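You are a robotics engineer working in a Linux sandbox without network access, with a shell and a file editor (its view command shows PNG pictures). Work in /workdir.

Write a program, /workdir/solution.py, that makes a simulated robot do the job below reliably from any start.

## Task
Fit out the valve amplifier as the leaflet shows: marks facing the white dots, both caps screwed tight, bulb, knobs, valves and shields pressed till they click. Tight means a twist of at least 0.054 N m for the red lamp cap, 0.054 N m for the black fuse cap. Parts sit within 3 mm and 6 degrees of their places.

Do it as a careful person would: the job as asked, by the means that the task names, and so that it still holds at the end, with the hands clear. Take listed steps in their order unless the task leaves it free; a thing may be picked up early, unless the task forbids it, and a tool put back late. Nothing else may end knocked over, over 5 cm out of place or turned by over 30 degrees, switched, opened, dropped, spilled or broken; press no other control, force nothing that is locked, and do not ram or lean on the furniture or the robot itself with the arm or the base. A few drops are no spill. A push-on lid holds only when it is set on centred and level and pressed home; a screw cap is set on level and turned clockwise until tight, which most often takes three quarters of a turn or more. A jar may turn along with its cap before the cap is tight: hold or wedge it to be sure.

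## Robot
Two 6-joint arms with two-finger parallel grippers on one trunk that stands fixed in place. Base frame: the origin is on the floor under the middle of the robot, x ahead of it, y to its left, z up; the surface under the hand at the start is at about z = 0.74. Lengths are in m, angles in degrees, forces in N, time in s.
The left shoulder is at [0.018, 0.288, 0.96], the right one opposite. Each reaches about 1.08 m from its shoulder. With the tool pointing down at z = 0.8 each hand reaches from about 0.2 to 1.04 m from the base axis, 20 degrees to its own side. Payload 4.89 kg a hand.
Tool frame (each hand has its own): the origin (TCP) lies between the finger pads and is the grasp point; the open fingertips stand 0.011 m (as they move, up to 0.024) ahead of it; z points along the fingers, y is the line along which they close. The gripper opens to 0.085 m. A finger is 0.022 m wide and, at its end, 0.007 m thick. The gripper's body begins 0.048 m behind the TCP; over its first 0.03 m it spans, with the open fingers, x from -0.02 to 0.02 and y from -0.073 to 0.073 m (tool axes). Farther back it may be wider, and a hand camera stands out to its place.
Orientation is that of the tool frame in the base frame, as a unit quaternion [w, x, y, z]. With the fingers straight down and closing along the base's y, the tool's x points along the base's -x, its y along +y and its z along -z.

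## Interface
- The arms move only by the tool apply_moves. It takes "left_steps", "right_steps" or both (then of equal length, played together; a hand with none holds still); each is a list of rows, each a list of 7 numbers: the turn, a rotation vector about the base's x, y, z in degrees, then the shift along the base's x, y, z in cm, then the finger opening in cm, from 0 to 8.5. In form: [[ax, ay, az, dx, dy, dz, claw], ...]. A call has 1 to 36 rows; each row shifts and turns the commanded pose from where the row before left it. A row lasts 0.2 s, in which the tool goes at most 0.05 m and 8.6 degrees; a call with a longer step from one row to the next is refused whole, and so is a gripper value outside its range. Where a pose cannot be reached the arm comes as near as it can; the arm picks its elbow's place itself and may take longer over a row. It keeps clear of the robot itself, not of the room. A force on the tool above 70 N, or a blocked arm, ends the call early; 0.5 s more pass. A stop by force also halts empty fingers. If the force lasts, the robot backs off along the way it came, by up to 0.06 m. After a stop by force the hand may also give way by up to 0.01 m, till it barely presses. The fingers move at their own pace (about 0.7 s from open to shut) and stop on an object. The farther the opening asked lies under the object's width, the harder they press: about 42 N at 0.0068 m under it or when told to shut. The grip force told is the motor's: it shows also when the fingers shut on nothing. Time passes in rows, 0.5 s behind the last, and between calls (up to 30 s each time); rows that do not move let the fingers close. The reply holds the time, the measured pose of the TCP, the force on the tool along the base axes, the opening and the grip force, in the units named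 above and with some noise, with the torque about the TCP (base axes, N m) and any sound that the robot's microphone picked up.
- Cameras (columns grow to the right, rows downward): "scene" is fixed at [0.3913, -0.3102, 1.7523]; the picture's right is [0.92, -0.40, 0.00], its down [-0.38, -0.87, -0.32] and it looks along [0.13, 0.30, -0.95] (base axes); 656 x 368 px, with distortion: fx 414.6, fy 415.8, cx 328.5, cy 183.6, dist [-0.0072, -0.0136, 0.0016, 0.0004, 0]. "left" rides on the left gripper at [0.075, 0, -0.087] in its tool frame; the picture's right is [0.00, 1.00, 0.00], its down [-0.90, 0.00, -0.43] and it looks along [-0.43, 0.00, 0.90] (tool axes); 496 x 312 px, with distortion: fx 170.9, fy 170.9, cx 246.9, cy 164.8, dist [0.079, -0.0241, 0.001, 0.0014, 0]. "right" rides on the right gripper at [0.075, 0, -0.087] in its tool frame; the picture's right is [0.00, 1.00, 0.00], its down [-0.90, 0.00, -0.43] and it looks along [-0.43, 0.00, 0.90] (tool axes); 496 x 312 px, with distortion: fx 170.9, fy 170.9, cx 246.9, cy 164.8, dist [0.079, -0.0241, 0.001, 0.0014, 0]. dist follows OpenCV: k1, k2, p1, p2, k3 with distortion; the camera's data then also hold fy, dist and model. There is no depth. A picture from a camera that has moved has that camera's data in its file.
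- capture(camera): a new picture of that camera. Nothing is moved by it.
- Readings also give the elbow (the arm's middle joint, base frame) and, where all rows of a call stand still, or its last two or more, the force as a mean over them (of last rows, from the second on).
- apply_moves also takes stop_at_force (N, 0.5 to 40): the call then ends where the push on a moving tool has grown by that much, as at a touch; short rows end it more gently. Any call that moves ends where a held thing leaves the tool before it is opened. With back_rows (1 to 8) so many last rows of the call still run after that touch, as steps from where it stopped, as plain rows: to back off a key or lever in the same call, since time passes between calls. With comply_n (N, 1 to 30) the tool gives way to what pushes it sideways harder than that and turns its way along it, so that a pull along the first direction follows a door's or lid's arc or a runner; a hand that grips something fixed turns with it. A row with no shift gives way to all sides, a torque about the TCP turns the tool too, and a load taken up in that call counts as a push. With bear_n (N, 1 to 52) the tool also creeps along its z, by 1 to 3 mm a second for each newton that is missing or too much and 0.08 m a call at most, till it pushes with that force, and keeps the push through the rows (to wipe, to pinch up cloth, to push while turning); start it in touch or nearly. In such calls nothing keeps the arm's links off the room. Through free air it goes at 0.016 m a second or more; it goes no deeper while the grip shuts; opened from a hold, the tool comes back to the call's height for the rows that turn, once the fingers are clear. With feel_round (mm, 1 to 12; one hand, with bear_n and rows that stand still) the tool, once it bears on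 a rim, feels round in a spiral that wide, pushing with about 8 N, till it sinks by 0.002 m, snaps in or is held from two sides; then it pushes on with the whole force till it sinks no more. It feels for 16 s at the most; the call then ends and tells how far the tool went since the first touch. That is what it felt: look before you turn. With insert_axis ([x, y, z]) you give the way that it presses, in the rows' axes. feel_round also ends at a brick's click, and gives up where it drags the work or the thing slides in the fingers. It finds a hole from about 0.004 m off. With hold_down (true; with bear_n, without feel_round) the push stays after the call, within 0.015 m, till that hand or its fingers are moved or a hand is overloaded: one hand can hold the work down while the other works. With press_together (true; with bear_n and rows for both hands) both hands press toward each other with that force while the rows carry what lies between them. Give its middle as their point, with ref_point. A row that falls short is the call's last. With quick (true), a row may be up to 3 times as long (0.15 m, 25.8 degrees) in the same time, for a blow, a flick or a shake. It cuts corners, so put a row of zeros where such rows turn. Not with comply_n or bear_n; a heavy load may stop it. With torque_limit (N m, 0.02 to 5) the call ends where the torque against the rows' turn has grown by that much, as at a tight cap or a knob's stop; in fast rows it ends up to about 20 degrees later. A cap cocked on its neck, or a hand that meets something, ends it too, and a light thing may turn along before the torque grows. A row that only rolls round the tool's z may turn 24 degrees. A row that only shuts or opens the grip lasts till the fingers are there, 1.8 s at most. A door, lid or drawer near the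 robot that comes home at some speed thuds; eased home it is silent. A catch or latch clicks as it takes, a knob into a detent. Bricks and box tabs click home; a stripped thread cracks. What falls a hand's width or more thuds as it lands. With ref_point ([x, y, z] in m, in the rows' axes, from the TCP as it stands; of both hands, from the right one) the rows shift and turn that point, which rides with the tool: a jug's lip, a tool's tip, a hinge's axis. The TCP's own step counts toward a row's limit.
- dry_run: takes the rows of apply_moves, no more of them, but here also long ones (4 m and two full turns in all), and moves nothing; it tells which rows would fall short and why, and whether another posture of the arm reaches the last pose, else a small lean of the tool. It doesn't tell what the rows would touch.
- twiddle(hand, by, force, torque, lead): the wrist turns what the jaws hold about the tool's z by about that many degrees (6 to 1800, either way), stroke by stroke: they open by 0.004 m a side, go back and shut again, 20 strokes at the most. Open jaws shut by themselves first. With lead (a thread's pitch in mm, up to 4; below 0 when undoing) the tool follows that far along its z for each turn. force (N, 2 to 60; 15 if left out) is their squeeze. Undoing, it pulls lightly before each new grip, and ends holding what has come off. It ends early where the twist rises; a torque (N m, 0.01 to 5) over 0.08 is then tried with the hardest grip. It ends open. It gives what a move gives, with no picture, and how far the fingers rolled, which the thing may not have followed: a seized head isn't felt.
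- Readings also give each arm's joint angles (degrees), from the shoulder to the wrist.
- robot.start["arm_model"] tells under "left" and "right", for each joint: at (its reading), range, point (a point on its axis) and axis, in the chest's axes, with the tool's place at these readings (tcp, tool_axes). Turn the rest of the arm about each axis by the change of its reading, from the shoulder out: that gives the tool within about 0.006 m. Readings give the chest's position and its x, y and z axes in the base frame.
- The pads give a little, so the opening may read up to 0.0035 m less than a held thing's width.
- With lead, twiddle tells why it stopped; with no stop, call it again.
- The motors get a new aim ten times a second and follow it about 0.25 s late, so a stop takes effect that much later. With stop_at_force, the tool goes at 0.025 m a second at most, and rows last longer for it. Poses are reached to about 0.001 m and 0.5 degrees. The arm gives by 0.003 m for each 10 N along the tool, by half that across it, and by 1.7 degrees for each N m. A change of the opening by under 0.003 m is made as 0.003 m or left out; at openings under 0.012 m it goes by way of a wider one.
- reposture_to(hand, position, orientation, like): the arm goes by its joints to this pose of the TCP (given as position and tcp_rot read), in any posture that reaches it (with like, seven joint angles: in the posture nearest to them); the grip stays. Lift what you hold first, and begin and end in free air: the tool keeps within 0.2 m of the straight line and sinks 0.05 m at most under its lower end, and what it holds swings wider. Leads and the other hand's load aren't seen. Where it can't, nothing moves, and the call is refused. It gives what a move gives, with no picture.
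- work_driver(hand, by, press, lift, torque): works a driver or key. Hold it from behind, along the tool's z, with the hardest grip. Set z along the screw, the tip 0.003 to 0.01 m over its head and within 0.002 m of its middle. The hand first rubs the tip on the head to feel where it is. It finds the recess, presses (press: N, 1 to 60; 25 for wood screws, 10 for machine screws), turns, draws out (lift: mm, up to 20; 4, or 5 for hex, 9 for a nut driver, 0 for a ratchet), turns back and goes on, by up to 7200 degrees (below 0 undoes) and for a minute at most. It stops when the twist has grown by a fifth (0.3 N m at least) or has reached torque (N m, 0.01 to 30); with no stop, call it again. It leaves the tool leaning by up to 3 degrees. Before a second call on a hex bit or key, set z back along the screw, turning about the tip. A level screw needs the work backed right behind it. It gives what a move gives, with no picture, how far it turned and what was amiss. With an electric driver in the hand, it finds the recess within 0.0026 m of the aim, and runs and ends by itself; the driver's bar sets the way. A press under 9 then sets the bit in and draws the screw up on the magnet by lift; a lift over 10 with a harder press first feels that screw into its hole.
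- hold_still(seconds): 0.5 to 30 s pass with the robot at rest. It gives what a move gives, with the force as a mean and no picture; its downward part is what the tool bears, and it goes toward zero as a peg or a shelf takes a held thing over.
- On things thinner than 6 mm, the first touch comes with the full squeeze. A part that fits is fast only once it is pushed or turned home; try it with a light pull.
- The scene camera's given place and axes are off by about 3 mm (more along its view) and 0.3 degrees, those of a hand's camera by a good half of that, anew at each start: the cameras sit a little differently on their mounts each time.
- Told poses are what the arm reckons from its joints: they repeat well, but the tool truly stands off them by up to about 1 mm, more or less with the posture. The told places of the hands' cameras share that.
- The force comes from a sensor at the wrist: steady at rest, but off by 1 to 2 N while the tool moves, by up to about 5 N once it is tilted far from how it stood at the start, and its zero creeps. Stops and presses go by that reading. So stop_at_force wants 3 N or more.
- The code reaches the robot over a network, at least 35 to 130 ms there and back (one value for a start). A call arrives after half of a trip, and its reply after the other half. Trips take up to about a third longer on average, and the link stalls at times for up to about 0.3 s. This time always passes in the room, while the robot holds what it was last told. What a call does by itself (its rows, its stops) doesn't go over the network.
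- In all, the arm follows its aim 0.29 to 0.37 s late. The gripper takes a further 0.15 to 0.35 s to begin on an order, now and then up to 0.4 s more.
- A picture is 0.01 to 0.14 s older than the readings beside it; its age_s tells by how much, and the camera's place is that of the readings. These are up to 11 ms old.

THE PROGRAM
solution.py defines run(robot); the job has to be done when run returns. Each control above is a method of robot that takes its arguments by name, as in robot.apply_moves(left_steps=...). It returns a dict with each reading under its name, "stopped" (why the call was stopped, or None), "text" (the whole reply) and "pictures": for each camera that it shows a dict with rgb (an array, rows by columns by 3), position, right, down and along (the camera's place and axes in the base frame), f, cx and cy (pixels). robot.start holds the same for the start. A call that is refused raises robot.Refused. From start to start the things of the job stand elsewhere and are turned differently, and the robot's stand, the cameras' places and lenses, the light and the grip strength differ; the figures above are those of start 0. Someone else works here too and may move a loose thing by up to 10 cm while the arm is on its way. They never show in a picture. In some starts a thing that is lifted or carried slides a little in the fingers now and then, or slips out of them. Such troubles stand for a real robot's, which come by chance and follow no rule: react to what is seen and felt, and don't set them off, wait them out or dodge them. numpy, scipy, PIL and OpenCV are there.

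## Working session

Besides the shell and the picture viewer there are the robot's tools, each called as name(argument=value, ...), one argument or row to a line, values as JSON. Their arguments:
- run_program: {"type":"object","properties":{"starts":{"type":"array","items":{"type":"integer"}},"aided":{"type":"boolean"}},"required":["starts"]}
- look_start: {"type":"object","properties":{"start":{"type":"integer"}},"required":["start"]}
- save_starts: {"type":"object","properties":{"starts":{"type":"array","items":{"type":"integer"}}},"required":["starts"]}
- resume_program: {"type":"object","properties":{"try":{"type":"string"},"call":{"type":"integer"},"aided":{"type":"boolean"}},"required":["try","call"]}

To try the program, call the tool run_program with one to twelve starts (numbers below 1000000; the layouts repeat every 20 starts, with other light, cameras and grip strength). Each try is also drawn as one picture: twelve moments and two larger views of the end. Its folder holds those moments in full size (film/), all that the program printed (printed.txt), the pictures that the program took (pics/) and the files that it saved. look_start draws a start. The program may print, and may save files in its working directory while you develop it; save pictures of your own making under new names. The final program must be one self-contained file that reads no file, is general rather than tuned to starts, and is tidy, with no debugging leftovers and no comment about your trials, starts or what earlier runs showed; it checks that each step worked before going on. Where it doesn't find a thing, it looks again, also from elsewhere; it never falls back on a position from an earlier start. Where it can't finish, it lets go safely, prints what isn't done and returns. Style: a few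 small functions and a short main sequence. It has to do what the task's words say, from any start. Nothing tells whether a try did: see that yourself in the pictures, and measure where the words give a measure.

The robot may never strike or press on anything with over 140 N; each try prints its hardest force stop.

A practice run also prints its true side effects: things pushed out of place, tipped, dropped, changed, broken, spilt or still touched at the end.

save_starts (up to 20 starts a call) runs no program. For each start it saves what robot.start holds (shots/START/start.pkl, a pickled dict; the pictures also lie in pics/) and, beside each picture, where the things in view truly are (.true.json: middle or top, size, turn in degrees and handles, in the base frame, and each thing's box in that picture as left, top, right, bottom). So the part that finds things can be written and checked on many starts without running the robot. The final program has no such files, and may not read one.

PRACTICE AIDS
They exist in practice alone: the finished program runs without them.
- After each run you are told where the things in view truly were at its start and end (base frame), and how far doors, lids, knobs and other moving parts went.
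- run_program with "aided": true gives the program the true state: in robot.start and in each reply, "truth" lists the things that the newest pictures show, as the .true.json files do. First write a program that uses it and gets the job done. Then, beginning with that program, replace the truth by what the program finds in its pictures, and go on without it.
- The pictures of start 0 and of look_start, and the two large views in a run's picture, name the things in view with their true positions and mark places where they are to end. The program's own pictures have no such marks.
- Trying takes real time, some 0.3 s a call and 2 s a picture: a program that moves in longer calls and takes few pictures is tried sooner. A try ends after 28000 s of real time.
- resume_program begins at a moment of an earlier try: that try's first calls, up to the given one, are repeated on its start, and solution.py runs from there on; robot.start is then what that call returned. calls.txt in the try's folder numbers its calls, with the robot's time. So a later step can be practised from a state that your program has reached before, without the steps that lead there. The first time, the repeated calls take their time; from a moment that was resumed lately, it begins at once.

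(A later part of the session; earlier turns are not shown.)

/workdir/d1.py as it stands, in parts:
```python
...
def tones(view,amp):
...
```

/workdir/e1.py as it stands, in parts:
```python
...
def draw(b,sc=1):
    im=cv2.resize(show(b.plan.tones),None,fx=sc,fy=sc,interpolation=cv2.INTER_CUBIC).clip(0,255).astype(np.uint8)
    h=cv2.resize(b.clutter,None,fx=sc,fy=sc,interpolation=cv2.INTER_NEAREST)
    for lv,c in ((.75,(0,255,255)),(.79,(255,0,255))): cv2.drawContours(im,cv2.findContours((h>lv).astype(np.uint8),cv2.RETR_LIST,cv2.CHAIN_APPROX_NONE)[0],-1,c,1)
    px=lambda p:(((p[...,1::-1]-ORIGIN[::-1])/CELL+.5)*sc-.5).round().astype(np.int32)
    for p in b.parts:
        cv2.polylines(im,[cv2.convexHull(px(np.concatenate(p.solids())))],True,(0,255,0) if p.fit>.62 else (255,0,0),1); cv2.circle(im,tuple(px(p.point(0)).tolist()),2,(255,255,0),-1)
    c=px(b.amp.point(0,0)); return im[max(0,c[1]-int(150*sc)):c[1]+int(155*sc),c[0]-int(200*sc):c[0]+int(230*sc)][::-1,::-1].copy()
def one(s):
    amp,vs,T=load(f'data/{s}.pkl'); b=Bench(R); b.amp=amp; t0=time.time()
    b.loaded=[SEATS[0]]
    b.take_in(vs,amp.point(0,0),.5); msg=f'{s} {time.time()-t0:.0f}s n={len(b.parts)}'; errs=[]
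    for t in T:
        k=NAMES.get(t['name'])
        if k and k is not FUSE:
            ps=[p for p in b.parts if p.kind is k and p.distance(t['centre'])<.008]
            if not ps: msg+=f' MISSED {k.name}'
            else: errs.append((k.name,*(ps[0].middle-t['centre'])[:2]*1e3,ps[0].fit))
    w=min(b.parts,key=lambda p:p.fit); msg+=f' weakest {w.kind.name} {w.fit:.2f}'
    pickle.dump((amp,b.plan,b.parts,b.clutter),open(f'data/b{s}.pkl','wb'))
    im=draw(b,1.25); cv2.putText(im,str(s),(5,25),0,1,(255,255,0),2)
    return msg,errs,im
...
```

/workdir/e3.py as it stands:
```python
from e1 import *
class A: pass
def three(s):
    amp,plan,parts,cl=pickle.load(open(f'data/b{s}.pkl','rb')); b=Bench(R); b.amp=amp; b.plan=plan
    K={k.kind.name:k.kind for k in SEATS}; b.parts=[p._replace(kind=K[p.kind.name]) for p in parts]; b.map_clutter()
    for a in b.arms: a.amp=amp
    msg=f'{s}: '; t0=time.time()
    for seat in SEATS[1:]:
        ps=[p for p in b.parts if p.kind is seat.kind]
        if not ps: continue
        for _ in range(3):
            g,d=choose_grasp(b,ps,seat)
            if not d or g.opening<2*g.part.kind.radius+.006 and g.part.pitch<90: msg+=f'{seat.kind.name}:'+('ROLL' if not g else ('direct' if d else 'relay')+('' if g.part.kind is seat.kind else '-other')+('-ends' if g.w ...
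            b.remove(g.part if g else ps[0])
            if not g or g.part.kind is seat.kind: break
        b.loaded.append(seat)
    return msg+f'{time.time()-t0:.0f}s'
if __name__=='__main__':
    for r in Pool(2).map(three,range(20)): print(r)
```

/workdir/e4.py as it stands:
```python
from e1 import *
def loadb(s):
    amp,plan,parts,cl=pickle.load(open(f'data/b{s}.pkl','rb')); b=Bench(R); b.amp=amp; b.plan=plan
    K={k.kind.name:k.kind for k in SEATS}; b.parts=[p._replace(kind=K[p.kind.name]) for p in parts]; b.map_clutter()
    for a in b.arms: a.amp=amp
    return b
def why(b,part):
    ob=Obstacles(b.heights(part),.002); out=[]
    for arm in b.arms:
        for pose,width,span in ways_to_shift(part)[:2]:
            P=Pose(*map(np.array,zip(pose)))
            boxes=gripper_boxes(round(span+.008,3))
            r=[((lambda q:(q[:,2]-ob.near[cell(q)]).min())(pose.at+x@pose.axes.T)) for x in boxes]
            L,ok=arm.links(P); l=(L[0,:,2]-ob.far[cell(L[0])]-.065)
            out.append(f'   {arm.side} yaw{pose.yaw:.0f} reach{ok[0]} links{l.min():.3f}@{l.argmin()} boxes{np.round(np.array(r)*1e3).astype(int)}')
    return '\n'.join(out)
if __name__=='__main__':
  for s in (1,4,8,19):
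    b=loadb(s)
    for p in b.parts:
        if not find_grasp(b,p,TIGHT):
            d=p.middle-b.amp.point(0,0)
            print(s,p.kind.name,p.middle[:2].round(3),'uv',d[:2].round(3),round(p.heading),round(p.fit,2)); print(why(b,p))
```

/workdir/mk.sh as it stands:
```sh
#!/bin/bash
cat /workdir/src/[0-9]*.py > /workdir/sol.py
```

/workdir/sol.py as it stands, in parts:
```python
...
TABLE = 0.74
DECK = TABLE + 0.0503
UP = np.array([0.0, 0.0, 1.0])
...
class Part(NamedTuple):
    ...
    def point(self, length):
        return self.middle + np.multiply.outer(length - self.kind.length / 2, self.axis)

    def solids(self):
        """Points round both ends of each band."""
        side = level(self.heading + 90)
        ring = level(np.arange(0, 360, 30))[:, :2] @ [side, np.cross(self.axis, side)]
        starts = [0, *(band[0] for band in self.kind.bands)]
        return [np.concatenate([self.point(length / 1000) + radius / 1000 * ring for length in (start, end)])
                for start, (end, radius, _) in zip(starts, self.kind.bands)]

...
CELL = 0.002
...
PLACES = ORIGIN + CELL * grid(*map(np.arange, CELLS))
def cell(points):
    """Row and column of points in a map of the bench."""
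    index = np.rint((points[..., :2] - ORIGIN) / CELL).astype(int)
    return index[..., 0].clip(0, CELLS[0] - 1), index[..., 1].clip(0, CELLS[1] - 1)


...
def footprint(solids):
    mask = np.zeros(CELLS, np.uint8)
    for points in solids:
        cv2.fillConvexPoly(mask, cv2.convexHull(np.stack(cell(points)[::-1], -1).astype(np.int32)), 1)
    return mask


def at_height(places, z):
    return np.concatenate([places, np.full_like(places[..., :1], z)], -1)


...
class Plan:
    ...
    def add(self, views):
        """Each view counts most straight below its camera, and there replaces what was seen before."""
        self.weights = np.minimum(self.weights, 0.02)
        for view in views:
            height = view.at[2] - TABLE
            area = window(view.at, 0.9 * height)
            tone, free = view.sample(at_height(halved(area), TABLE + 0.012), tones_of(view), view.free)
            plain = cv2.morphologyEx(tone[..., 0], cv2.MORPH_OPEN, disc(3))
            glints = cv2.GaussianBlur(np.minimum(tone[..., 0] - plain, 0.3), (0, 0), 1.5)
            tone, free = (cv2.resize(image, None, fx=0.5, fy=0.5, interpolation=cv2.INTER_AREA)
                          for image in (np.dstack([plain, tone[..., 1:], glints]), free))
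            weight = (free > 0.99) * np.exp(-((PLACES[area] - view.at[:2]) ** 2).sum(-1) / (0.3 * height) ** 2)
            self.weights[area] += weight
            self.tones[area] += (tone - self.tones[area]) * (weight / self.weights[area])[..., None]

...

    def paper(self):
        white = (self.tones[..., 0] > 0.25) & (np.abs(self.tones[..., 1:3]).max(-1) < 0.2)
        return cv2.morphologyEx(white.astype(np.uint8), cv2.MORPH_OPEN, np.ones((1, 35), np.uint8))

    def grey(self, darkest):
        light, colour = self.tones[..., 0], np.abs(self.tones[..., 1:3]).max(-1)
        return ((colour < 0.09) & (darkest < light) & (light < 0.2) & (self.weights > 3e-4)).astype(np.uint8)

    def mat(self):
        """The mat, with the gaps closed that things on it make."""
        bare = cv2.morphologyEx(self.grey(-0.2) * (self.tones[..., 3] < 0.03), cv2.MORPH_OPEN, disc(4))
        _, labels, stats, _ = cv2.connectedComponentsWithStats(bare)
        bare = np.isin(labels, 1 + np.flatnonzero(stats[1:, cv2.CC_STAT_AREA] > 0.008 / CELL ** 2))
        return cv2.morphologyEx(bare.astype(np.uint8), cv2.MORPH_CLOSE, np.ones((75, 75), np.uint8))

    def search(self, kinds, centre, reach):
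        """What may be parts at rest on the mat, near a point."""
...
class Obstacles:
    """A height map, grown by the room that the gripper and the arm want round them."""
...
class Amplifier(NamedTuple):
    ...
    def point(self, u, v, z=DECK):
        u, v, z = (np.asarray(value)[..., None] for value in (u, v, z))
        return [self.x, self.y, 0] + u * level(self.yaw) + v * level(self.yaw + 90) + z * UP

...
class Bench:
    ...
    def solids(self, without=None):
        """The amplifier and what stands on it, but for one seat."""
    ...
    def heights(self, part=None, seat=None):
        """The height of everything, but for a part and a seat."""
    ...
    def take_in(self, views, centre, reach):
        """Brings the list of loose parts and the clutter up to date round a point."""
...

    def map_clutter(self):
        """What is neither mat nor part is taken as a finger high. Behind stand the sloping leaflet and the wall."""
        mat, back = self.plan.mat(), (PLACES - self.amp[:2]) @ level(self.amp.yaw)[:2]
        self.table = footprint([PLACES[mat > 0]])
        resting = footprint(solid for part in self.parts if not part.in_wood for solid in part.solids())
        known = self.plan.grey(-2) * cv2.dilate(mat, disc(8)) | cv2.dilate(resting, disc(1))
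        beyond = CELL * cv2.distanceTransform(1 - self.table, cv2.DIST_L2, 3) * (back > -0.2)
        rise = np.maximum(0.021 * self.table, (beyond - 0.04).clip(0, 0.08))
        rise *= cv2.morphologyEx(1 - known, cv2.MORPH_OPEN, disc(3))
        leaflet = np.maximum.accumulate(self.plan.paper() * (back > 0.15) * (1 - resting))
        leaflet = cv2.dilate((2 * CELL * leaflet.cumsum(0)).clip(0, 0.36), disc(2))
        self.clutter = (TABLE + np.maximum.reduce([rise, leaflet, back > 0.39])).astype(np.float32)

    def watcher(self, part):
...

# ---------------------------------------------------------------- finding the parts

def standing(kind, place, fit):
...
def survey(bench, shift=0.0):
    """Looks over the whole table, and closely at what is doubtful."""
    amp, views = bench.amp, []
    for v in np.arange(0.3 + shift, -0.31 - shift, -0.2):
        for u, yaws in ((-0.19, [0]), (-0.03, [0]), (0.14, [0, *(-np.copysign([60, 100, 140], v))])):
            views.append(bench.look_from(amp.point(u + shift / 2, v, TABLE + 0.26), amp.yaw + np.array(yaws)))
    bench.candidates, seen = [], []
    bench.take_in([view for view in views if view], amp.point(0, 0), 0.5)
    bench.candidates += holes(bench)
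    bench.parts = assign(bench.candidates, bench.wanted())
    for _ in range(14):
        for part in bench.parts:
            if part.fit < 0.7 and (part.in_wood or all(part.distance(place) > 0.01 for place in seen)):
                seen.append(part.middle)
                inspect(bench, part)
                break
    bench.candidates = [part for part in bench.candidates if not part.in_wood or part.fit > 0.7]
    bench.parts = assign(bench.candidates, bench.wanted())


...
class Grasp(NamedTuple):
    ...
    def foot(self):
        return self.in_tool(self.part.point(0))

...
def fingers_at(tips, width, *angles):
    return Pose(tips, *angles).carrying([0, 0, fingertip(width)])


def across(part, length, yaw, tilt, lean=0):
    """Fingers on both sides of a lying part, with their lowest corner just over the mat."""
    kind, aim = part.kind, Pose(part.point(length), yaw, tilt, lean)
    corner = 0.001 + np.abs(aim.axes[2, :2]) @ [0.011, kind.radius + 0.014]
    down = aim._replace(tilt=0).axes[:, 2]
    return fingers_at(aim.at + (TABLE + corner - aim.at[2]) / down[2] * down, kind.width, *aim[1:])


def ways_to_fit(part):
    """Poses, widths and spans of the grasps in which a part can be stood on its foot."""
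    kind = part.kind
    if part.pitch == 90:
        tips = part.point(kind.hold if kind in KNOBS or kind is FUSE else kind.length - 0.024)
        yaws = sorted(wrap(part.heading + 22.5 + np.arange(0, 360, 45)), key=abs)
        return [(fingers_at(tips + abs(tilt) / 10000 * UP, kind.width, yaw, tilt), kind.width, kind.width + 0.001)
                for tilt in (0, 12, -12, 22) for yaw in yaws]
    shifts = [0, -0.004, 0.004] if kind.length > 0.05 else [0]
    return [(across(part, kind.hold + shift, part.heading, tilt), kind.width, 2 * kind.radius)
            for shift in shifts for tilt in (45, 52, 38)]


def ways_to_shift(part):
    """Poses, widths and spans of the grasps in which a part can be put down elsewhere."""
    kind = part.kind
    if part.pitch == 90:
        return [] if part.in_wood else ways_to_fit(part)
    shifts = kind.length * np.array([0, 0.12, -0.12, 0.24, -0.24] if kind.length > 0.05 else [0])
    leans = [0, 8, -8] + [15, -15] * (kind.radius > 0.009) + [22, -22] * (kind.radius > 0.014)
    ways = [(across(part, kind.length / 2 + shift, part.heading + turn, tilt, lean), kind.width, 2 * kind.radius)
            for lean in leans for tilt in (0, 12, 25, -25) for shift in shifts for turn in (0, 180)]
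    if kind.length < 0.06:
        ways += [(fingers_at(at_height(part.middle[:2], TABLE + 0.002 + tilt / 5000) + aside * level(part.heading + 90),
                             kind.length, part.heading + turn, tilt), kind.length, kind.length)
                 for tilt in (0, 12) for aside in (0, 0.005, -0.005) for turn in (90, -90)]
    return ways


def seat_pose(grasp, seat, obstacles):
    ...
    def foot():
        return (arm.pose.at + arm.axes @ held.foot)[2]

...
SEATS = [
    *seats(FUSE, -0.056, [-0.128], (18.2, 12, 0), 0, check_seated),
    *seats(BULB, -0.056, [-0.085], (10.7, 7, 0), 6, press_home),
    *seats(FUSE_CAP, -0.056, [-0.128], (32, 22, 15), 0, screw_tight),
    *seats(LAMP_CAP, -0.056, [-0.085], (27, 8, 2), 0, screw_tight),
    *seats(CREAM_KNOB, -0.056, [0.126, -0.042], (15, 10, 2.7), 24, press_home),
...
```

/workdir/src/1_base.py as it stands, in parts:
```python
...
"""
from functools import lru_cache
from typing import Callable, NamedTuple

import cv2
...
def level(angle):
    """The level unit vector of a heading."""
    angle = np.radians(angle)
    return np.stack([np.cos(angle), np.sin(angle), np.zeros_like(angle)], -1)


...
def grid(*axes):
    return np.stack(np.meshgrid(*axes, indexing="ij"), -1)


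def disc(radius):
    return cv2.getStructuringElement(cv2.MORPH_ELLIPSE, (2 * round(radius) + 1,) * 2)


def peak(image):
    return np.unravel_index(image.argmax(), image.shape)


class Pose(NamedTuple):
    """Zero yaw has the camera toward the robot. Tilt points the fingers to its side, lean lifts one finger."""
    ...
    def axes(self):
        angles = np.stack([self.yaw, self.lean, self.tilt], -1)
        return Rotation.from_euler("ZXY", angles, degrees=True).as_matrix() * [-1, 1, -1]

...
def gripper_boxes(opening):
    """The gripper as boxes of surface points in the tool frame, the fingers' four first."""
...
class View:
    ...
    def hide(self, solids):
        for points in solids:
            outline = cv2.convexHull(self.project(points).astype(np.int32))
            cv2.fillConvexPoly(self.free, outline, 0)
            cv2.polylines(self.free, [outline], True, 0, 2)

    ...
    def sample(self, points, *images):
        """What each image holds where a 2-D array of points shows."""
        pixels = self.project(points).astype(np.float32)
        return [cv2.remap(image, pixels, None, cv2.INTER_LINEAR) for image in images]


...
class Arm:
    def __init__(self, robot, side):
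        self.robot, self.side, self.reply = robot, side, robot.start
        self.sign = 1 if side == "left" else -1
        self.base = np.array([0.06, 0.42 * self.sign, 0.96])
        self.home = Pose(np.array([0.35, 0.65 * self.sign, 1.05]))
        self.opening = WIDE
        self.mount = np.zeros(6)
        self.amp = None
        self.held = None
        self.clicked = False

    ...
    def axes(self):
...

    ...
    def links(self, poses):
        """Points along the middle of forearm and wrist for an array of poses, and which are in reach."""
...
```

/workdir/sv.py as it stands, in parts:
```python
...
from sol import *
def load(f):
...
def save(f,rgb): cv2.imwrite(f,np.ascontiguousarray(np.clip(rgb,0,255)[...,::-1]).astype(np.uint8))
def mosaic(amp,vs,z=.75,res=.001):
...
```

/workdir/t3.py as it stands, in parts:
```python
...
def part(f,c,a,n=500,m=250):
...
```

View /workdir/v/a.png

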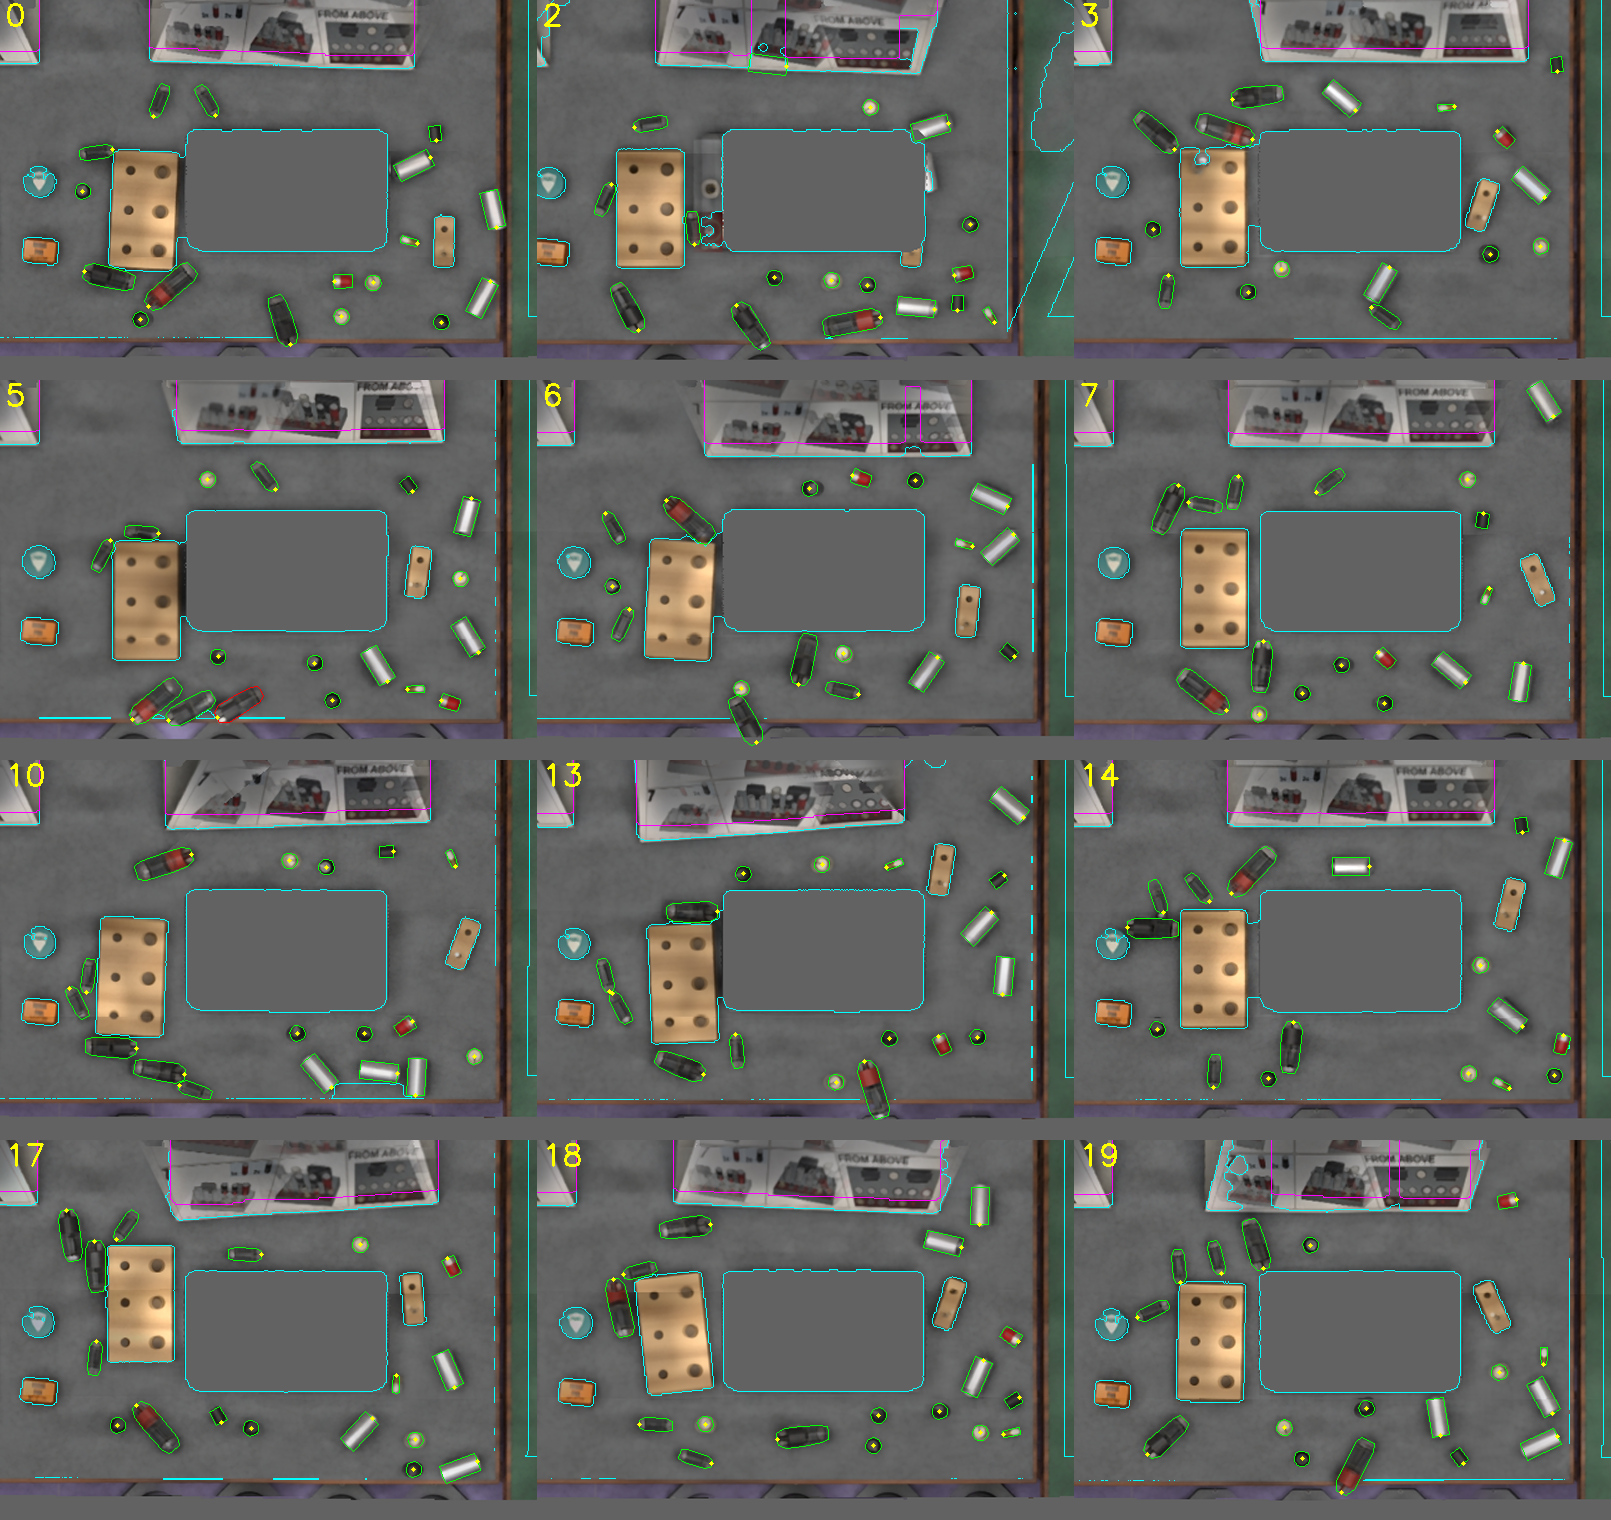

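```bash
cd /workdir && cat > e5.py <<'E'
from e4 import *
def why(b,part):
    ob=Obstacles(b.heights(part),.000); out=[]
    for arm in b.arms:
        for pose,width,span in ways_to_shift(part):
            P=Pose(*map(np.array,zip(pose)))
            boxes=gripper_boxes(round(span+.005,3))
            r=[((lambda q:(q[:,2]-ob.near[cell(q)]).min())(pose.at+x@pose.axes.T))-.005*(i>3) for i,x in enumerate(boxes)]
            L,ok=arm.links(P); l=(L[0,:,2]-ob.far[cell(L[0])])
            if ok[0]: out.append((min(min(r),l.min()),f'   {arm.side} {np.round(pose[1:])} w{width} links{l.min():.3f}@{l.argmin()} boxes{np.round(np.array(r)*1e3).astype(int)}'))
    return '\n'.join(o[1] for o in sorted(out)[-6:])
for s,k in ((6,LAMP_CAP),(8,BULB)):
    b=loadb(s); p=[p for p in b.parts if p.kind is k][0]; print(why(b,p)); print()
E
python3 e5.py
```

```text
   left [341.   0.   0.] w0.029 links0.076@23 boxes[ 2  2 16 16 29 37 29 57 40 58 29 -8]
   right [341.   0.   0.] w0.029 links0.052@23 boxes[ 2  2 16 16 37 37 49 57 55 74 49 -8]
   right [341.   0.   0.] w0.029 links0.068@23 boxes[ 2  2 16 16 37 37 36 57 48 66 41 -8]
   right [341.   0.   0.] w0.029 links0.076@23 boxes[ 2  2 16 16 29 37 29 57 40 58 29 -8]
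   left [341.  12.   0.] w0.029 links0.038@23 boxes[ 3  3 16 16 30 36 22 54 24 26 -3  8]
   right [341.  12.   0.] w0.029 links0.038@23 boxes[ 3  3 16 16 30 36 22 54 24 26 -3  8]

   right [299  25   8] w0.0105 links0.099@23 boxes[  5   2  17  14  35 -16  50   7  27  59  74  10]
   right [479 -25  -8] w0.0105 links0.099@23 boxes[  2   5  14  17 -16  35   7  50  27  59  62  44]
   right [299  25   0] w0.0105 links0.086@23 boxes[  1   1  14  14  31 -11  26  10  16  63  55  19]
   right [479 -25   0] w0.0105 links0.086@23 boxes[  1   1  14  14 -11  31  10  26  16  63  72  22]
   right [299  25  -8] w0.0105 links0.040@23 boxes[  2   5  14  17  28  26  12  19  -8  40  42 111]
   right [479 -25   8] w0.0105 links0.040@23 boxes[  5   2  17  14  26  28  19  12  -8  40 109   1]
```

```bash
cd /workdir && cat > ed.py <<'E'
def sub(f,a,b,n=1):
    f=f if '.' in f else __import__('glob').glob(f'/workdir/src/{f}_*.py')[0]
    s=open(f).read(); assert a in s,(f,a); open(f,'w').write(s.replace(a,b) if n==0 else s.replace(a,b,n))
def put(f,name,text):
    """replace a top-level def/class (or method if name starts with spaces)"""
    import re
    f=f if '.' in f else __import__('glob').glob(f'/workdir/src/{f}_*.py')[0]
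    s=open(f).read(); ind=' '*(len(name)-len(name.lstrip())); name=name.strip()
    m=re.search(rf'^{ind}(def|class) {name}\b.*\n(?:(?:{ind} .*)?\n)*',s+'\n',re.M); assert m,name
    body=m.group(0); tail=len(body)-len(body.rstrip('\n'))
    s=(s+'\n')[:m.start()]+(text.strip('\n')+'\n'*tail if text.strip() else '')+(s+'\n')[m.end():]
    open(f,'w').write(s.rstrip('\n')+'\n')
E
python3 - <<'E'
from ed import *
put('5','ways_to_shift','''
def ways_to_shift(part):
    """Poses, widths and spans of the grasps in which a part can be put down elsewhere, the plainest first."""
    kind = part.kind
    if part.pitch == 90:
        yield from [] if part.in_wood else ways_to_fit(part)
        return
    shifts = [0, 0.12, -0.12, 0.24, -0.24] if kind.length > 0.05 else [0]
    leans = [lean for lean in (0, 4, -4, 9, -9, 15, -15, 22, -22) if abs(lean) < 1700 * kind.radius]
    ways = product((0, 7, 14, -14, 25, -25), leans, shifts, (0, 180))
    for tilt, lean, shift, turn in sorted(ways, key=lambda way: np.abs(way) @ [1, 2, 50, 0]):
        yield across(part, kind.length * (0.5 + shift), part.heading + turn, tilt, lean), kind.width, 2 * kind.radius
    for tilt, aside, turn in product((0, 7, 14), (0, 0.005, -0.005), (90, -90)) if kind.length < 0.06 else ():
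        tips = at_height(part.middle[:2], TABLE + 0.002 + tilt / 5000) + aside * level(part.heading + 90)
        yield fingers_at(tips, kind.length, part.heading + turn, tilt), kind.length, kind.length
''')
sub('1','from functools import lru_cache\n','from functools import lru_cache\nfrom itertools import product\n')
sub('5','for tilt in (0, 12, -12, 22) for yaw in yaws]','for tilt in (0, 8, 15, -15, 24) for yaw in yaws]')
put('3','    paper','''
    def paper(self):
        white = ((self.tones[..., 0] > 0.2) & (np.abs(self.tones[..., 1:3]).max(-1) < 0.2)).astype(np.uint8)
        return cv2.morphologyEx(white, cv2.MORPH_OPEN, np.ones((1, 35), np.uint8))
''')
sub('3','''        leaflet = np.maximum.accumulate(self.plan.paper() * (back > 0.15) * (1 - resting))
''','''        leaflet = np.maximum.accumulate(self.plan.paper() * (back > 0.15) * (1 - resting))
        leaflet = cv2.morphologyEx(leaflet, cv2.MORPH_CLOSE, np.ones((1, 51), np.uint8))
''')
E
./mk.sh;  time python3 e3.py | sed 's/[a-z]* *[a-z]*:relay14 //g'; python3 - <<'E'
import sys; sys.path.insert(0,'/workdir')
from e4 import *
ims=[draw(loadb(s),1)[:110] for s in range(20)]
ims=[cv2.resize(i,ims[0].shape[1::-1]) for i in ims]
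save('v/a.png',np.vstack([np.hstack(ims[i:i+4]) for i in range(0,20,4)]))
E
```

```text
0:power valve:relay14L22 2s
1: bulb:relay14L-9 small valve:relay-ends14 shield:relay14L9power valve:relay14L-4 2s
2: small valve:relay-ends8 small valve:relay5L9shield:ROLL 6s
3: bulb:relay14L-9 1s
4: lamp cap:relay14L-4rectifier:relay14L22 power valve:relay14L22 power valve:relay14L22 2s
5: lamp cap:relay14L9 small valve:relay-ends14 small valve:relay-ends14rectifier:relay14L22 2s
6:lamp cap:relay-ends14 power valve:relay14L22 2s
7:fuse cap:relay14L15 small valve:relay14L9 2s
8: bulb:relay-ends5 2s
9:fuse cap:relay14L4 lamp cap:relay14L-15 power valve:relay14L22 2s
10:small valve:relay-ends14 small valve:relay-ends14 shield:relay14L22 power valve:relay14L22 2s
11: lamp cap:relay14L-9 shield:relay14L9power valve:relay14L-22 2s
12: fuse cap:relay14L9 lamp cap:relay-ends14 small valve:relay14L152s
13: power valve:relay14L22 1s
14: shield:relay-ends142s
15: small valve:relay8L-15 small valve:relay-ends83s
16:shield:relay14L9 rectifier:relay5L22 3s
17: bulb:relay-ends14 small valve:relay-ends14 small valve:relay14L15 power valve:relay14L22 2s
18: small valve:relay-other8L22 small valve:relay-ends143s
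19: 1s
real	0m25.622s
user	0m45.070s
sys	0m0.372s
```

View /workdir/v/a.png

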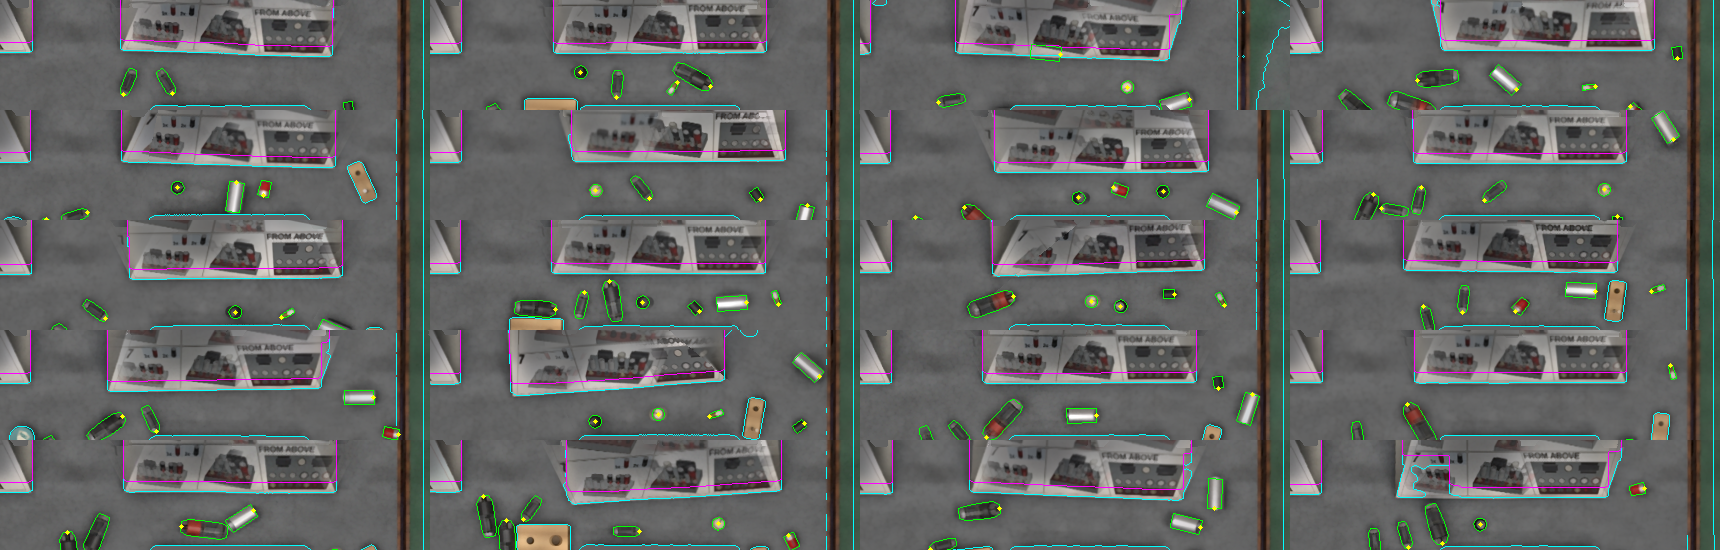

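```bash
cd /workdir && python3 - <<'E'
from e4 import *
np.set_printoptions(precision=2,suppress=True,linewidth=200)
for s in (19,6,7):
  b=loadb(s)
  for v in (.22,.18,.14,0,-.15):
    t=b.plan.tones[cell(b.amp.point(np.arange(.18,.225,.004),v))]
    print(s,v,t[:,0],t[t[:,0].argmax(),1:])
E
```

```text
19 0.22 [-0.03 -0.07 -0.11 -0.04  0.44  0.51  0.54  0.56  0.45  0.43  0.4   0.39] [ 0.05 -0.02  0.01]
19 0.18 [-0.07 -0.51 -0.58 -0.32  0.09  0.17  0.18 -0.02 -0.13 -0.34 -0.27 -0.16] [ 0.02 -0.    0.08]
19 0.14 [-0.15 -0.21 -0.26 -0.02  0.13  0.06  0.01 -0.13 -0.2  -0.09 -0.14 -0.13] [ 0.03 -0.02  0.21]
19 0 [-0.05 -0.05 -0.1   0.04  0.35  0.16 -0.33 -0.34 -0.61 -0.62 -0.45 -0.31] [ 0.04 -0.06  0.06]
19 -0.15 [ 0.   -0.01 -0.08  0.01  0.4   0.23 -0.71 -0.68 -0.62 -0.43 -0.22  0.26] [ 0.04 -0.06  0.12]
6 0.22 [ 0.01  0.02  0.03  0.03  0.03  0.02  0.02  0.02  0.02 -0.01  0.    0.  ] [-0.01  0.01  0.  ]
6 0.18 [-0.22  0.34  0.46  0.43  0.48  0.48  0.34  0.29  0.3   0.31  0.3   0.31] [ 0.03 -0.05  0.01]
6 0.14 [-0.27  0.32  0.36  0.45  0.44  0.07 -0.03 -0.25 -0.19  0.05  0.07  0.04] [ 0.02 -0.03  0.03]
6 0 [-0.11  0.29  0.37  0.47  0.47 -0.   -0.31 -0.5  -0.69 -0.63 -0.38 -0.09] [ 0.03 -0.04  0.02]
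6 -0.15 [-0.02  0.21  0.21 -0.49 -0.5  -0.44 -0.53 -0.12 -0.07  0.13 -0.05 -0.05] [ 0.04 -0.04  0.25]
7 0.22 [ 0.03  0.04  0.04  0.04  0.03 -0.02 -0.03 -0.02 -0.05 -0.12 -0.16 -0.17] [0.01 0.01 0.  ]
7 0.18 [-0.05 -0.06 -0.09 -0.11 -0.2  -0.21  0.44  0.48  0.55  0.55  0.33  0.23] [ 0.04 -0.03  0.01]
7 0.14 [-0.01 -0.04 -0.06 -0.12 -0.18 -0.13  0.39  0.4   0.41  0.12  0.09 -0.13] [ 0.02 -0.03  0.08]
7 0 [ 0.02 -0.03 -0.04 -0.05 -0.13 -0.08  0.4   0.44  0.47  0.07 -0.25 -0.35] [ 0.03 -0.05  0.08]
7 -0.15 [ 0.05  0.03 -0.   -0.03 -0.1   0.01  0.35  0.33 -0.6  -0.37 -0.32 -0.6 ] [ 0.03 -0.05  0.15]
```

```bash
cd /workdir && sed -i 's/\bAmplifier(/Frame(/g' src/*.py sv.py && python3 - <<'E'
from ed import *
put('3','    paper','')
put('3','Frame','''
class Frame(NamedTuple):
    """The place of the amplifier, or of the middle of the leaflet's foot."""
    x: float
    y: float
    yaw: float

    def point(self, u, v, z=DECK):
        u, v, z = (np.asarray(value)[..., None] for value in (u, v, z))
        return [self.x, self.y, 0] + u * level(self.yaw) + v * level(self.yaw + 90) + z * UP

    def box(self, *spans):
        return self.point(*grid(*[np.linspace(*span, 5) for span in spans]).reshape(-1, 3).T)

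    def map(self):
        """u and v of each cell of the bench."""
        return [(PLACES - self[:2]) @ level(self.yaw + turn)[:2] for turn in (0, 90)]
''')
sub('3','        self.amp = None\n        self.plan','        self.amp = self.leaflet = None\n        self.plan')
put('3','    map_clutter','''
    def map_clutter(self):
        """What is neither mat nor part is taken as a finger high. Behind stand the sloping leaflets and the wall."""
        mat, (u, v), (behind, along) = self.plan.mat(), self.amp.map(), self.leaflet.map()
        self.table = footprint([PLACES[mat > 0]])
        resting = footprint(solid for part in self.parts if not part.in_wood for solid in part.solids())
        known = self.plan.grey(-2) * cv2.dilate(mat, disc(8)) | cv2.dilate(resting, disc(1))
        beyond = CELL * cv2.distanceTransform(1 - self.table, cv2.DIST_L2, 3) * (u > -0.2)
        rise = np.maximum(0.021 * self.table, (beyond - 0.04).clip(0, 0.08))
        rise *= cv2.morphologyEx(1 - known, cv2.MORPH_OPEN, disc(3))
        leaflets = np.maximum((behind + 0.004) * (np.abs(along) < 0.218), (u - 0.19) * (np.abs(v) > 0.49))
        self.clutter = (TABLE + np.maximum.reduce([rise, 2 * leaflets, u > 0.39])).astype(np.float32)
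''')
sub('3','''        for view in views:
            view.hide(self.solids())
''','''        leaflet = self.leaflet.box((0, 0.15), (-0.21, 0.21), (TABLE, TABLE))
        leaflet = np.concatenate([leaflet, leaflet + 1.9 * np.outer((leaflet - leaflet[0]) @ level(self.leaflet.yaw), UP)])
        for view in views:
            view.hide([leaflet, *self.solids()])
''')
sub('4','''# ---------------------------------------------------------------- finding the parts
''','''def find_leaflet(views, amp):
    """The leaflet's foot is the long edge from mat to white behind the amplifier."""
    u, v, found = np.arange(0.13, 0.27, 0.002), np.arange(-0.4, 0.4, 0.004), []
    for frame in (amp._replace(yaw=amp.yaw + turn) for turn in range(-8, 9)):
        points = frame.point(u[:, None], v, TABLE)
        light, free = np.stack([view.sample(points, np.log(view.rgb[..., 1] + 12), view.free) for view in views], 1)
        weight = free[:, 4:] * free[:, :-4] * (np.linalg.norm(points[2:-2] - [[[view.at]] for view in views], axis=-1) ** -4)
        edge = ((light[:, 4:] - light[:, :-4]).clip(-0.3, 0.3) * weight).sum(0) / (weight.sum(0) + 1)
        edge = cv2.blur(edge, (105, 3))
        row, column = peak(edge)
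        found.append((edge.max(), Frame(*points[row + 2, column, :2], frame.yaw)))
    return max(found)[1]


# ---------------------------------------------------------------- finding the parts
''')
sub('4','''    bench.candidates, seen = [], []
    bench.take_in([view for view in views if view], amp.point(0, 0), 0.5)
''','''    views, seen = [view for view in views if view], []
    bench.candidates, bench.leaflet = [], find_leaflet(views, amp)
    bench.take_in(views, amp.point(0, 0), 0.5)
''')
sub('e1.py',"    b.loaded=[SEATS[0]]\n","    b.loaded=[SEATS[0]]; b.leaflet=find_leaflet(vs,amp)\n")
sub('e1.py',"pickle.dump((amp,b.plan,b.parts,b.clutter)","pickle.dump((amp,b.plan,b.parts,b.leaflet)")
sub('e3.py',"b.plan=plan","b.plan=plan; b.leaflet=cl")
sub('e4.py',"b.plan=plan","b.plan=plan; b.leaflet=cl")
E
./mk.sh; cat > w3.py <<'E'
from sv import *
ims=[]
for s in range(20):
    amp,vs,T=load(f'data/{s}.pkl')
    m=mosaic(amp,vs,z=.74,res=.002)[:110,75:475].copy()
    L=find_leaflet(vs,amp); P=L.point(np.array([.05,0,0,.05]),np.array([.21,.21,-.21,-.21]))-amp.point(0,0)
    cv2.polylines(m,[np.stack([(.4-P[:,1])/.002,(.3-P[:,0])/.002],-1).round().astype(np.int32)],False,(255,0,0),1)
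    cv2.putText(m,str(s),(5,100),0,.8,(255,255,0),2); ims.append(m)
save('v/a.png',np.vstack([np.hstack(ims[i:i+4]) for i in range(0,20,4)]))
E
time python3 w3.py
```

```text
real	0m11.038s
user	0m10.416s
sys	0m0.380s
```

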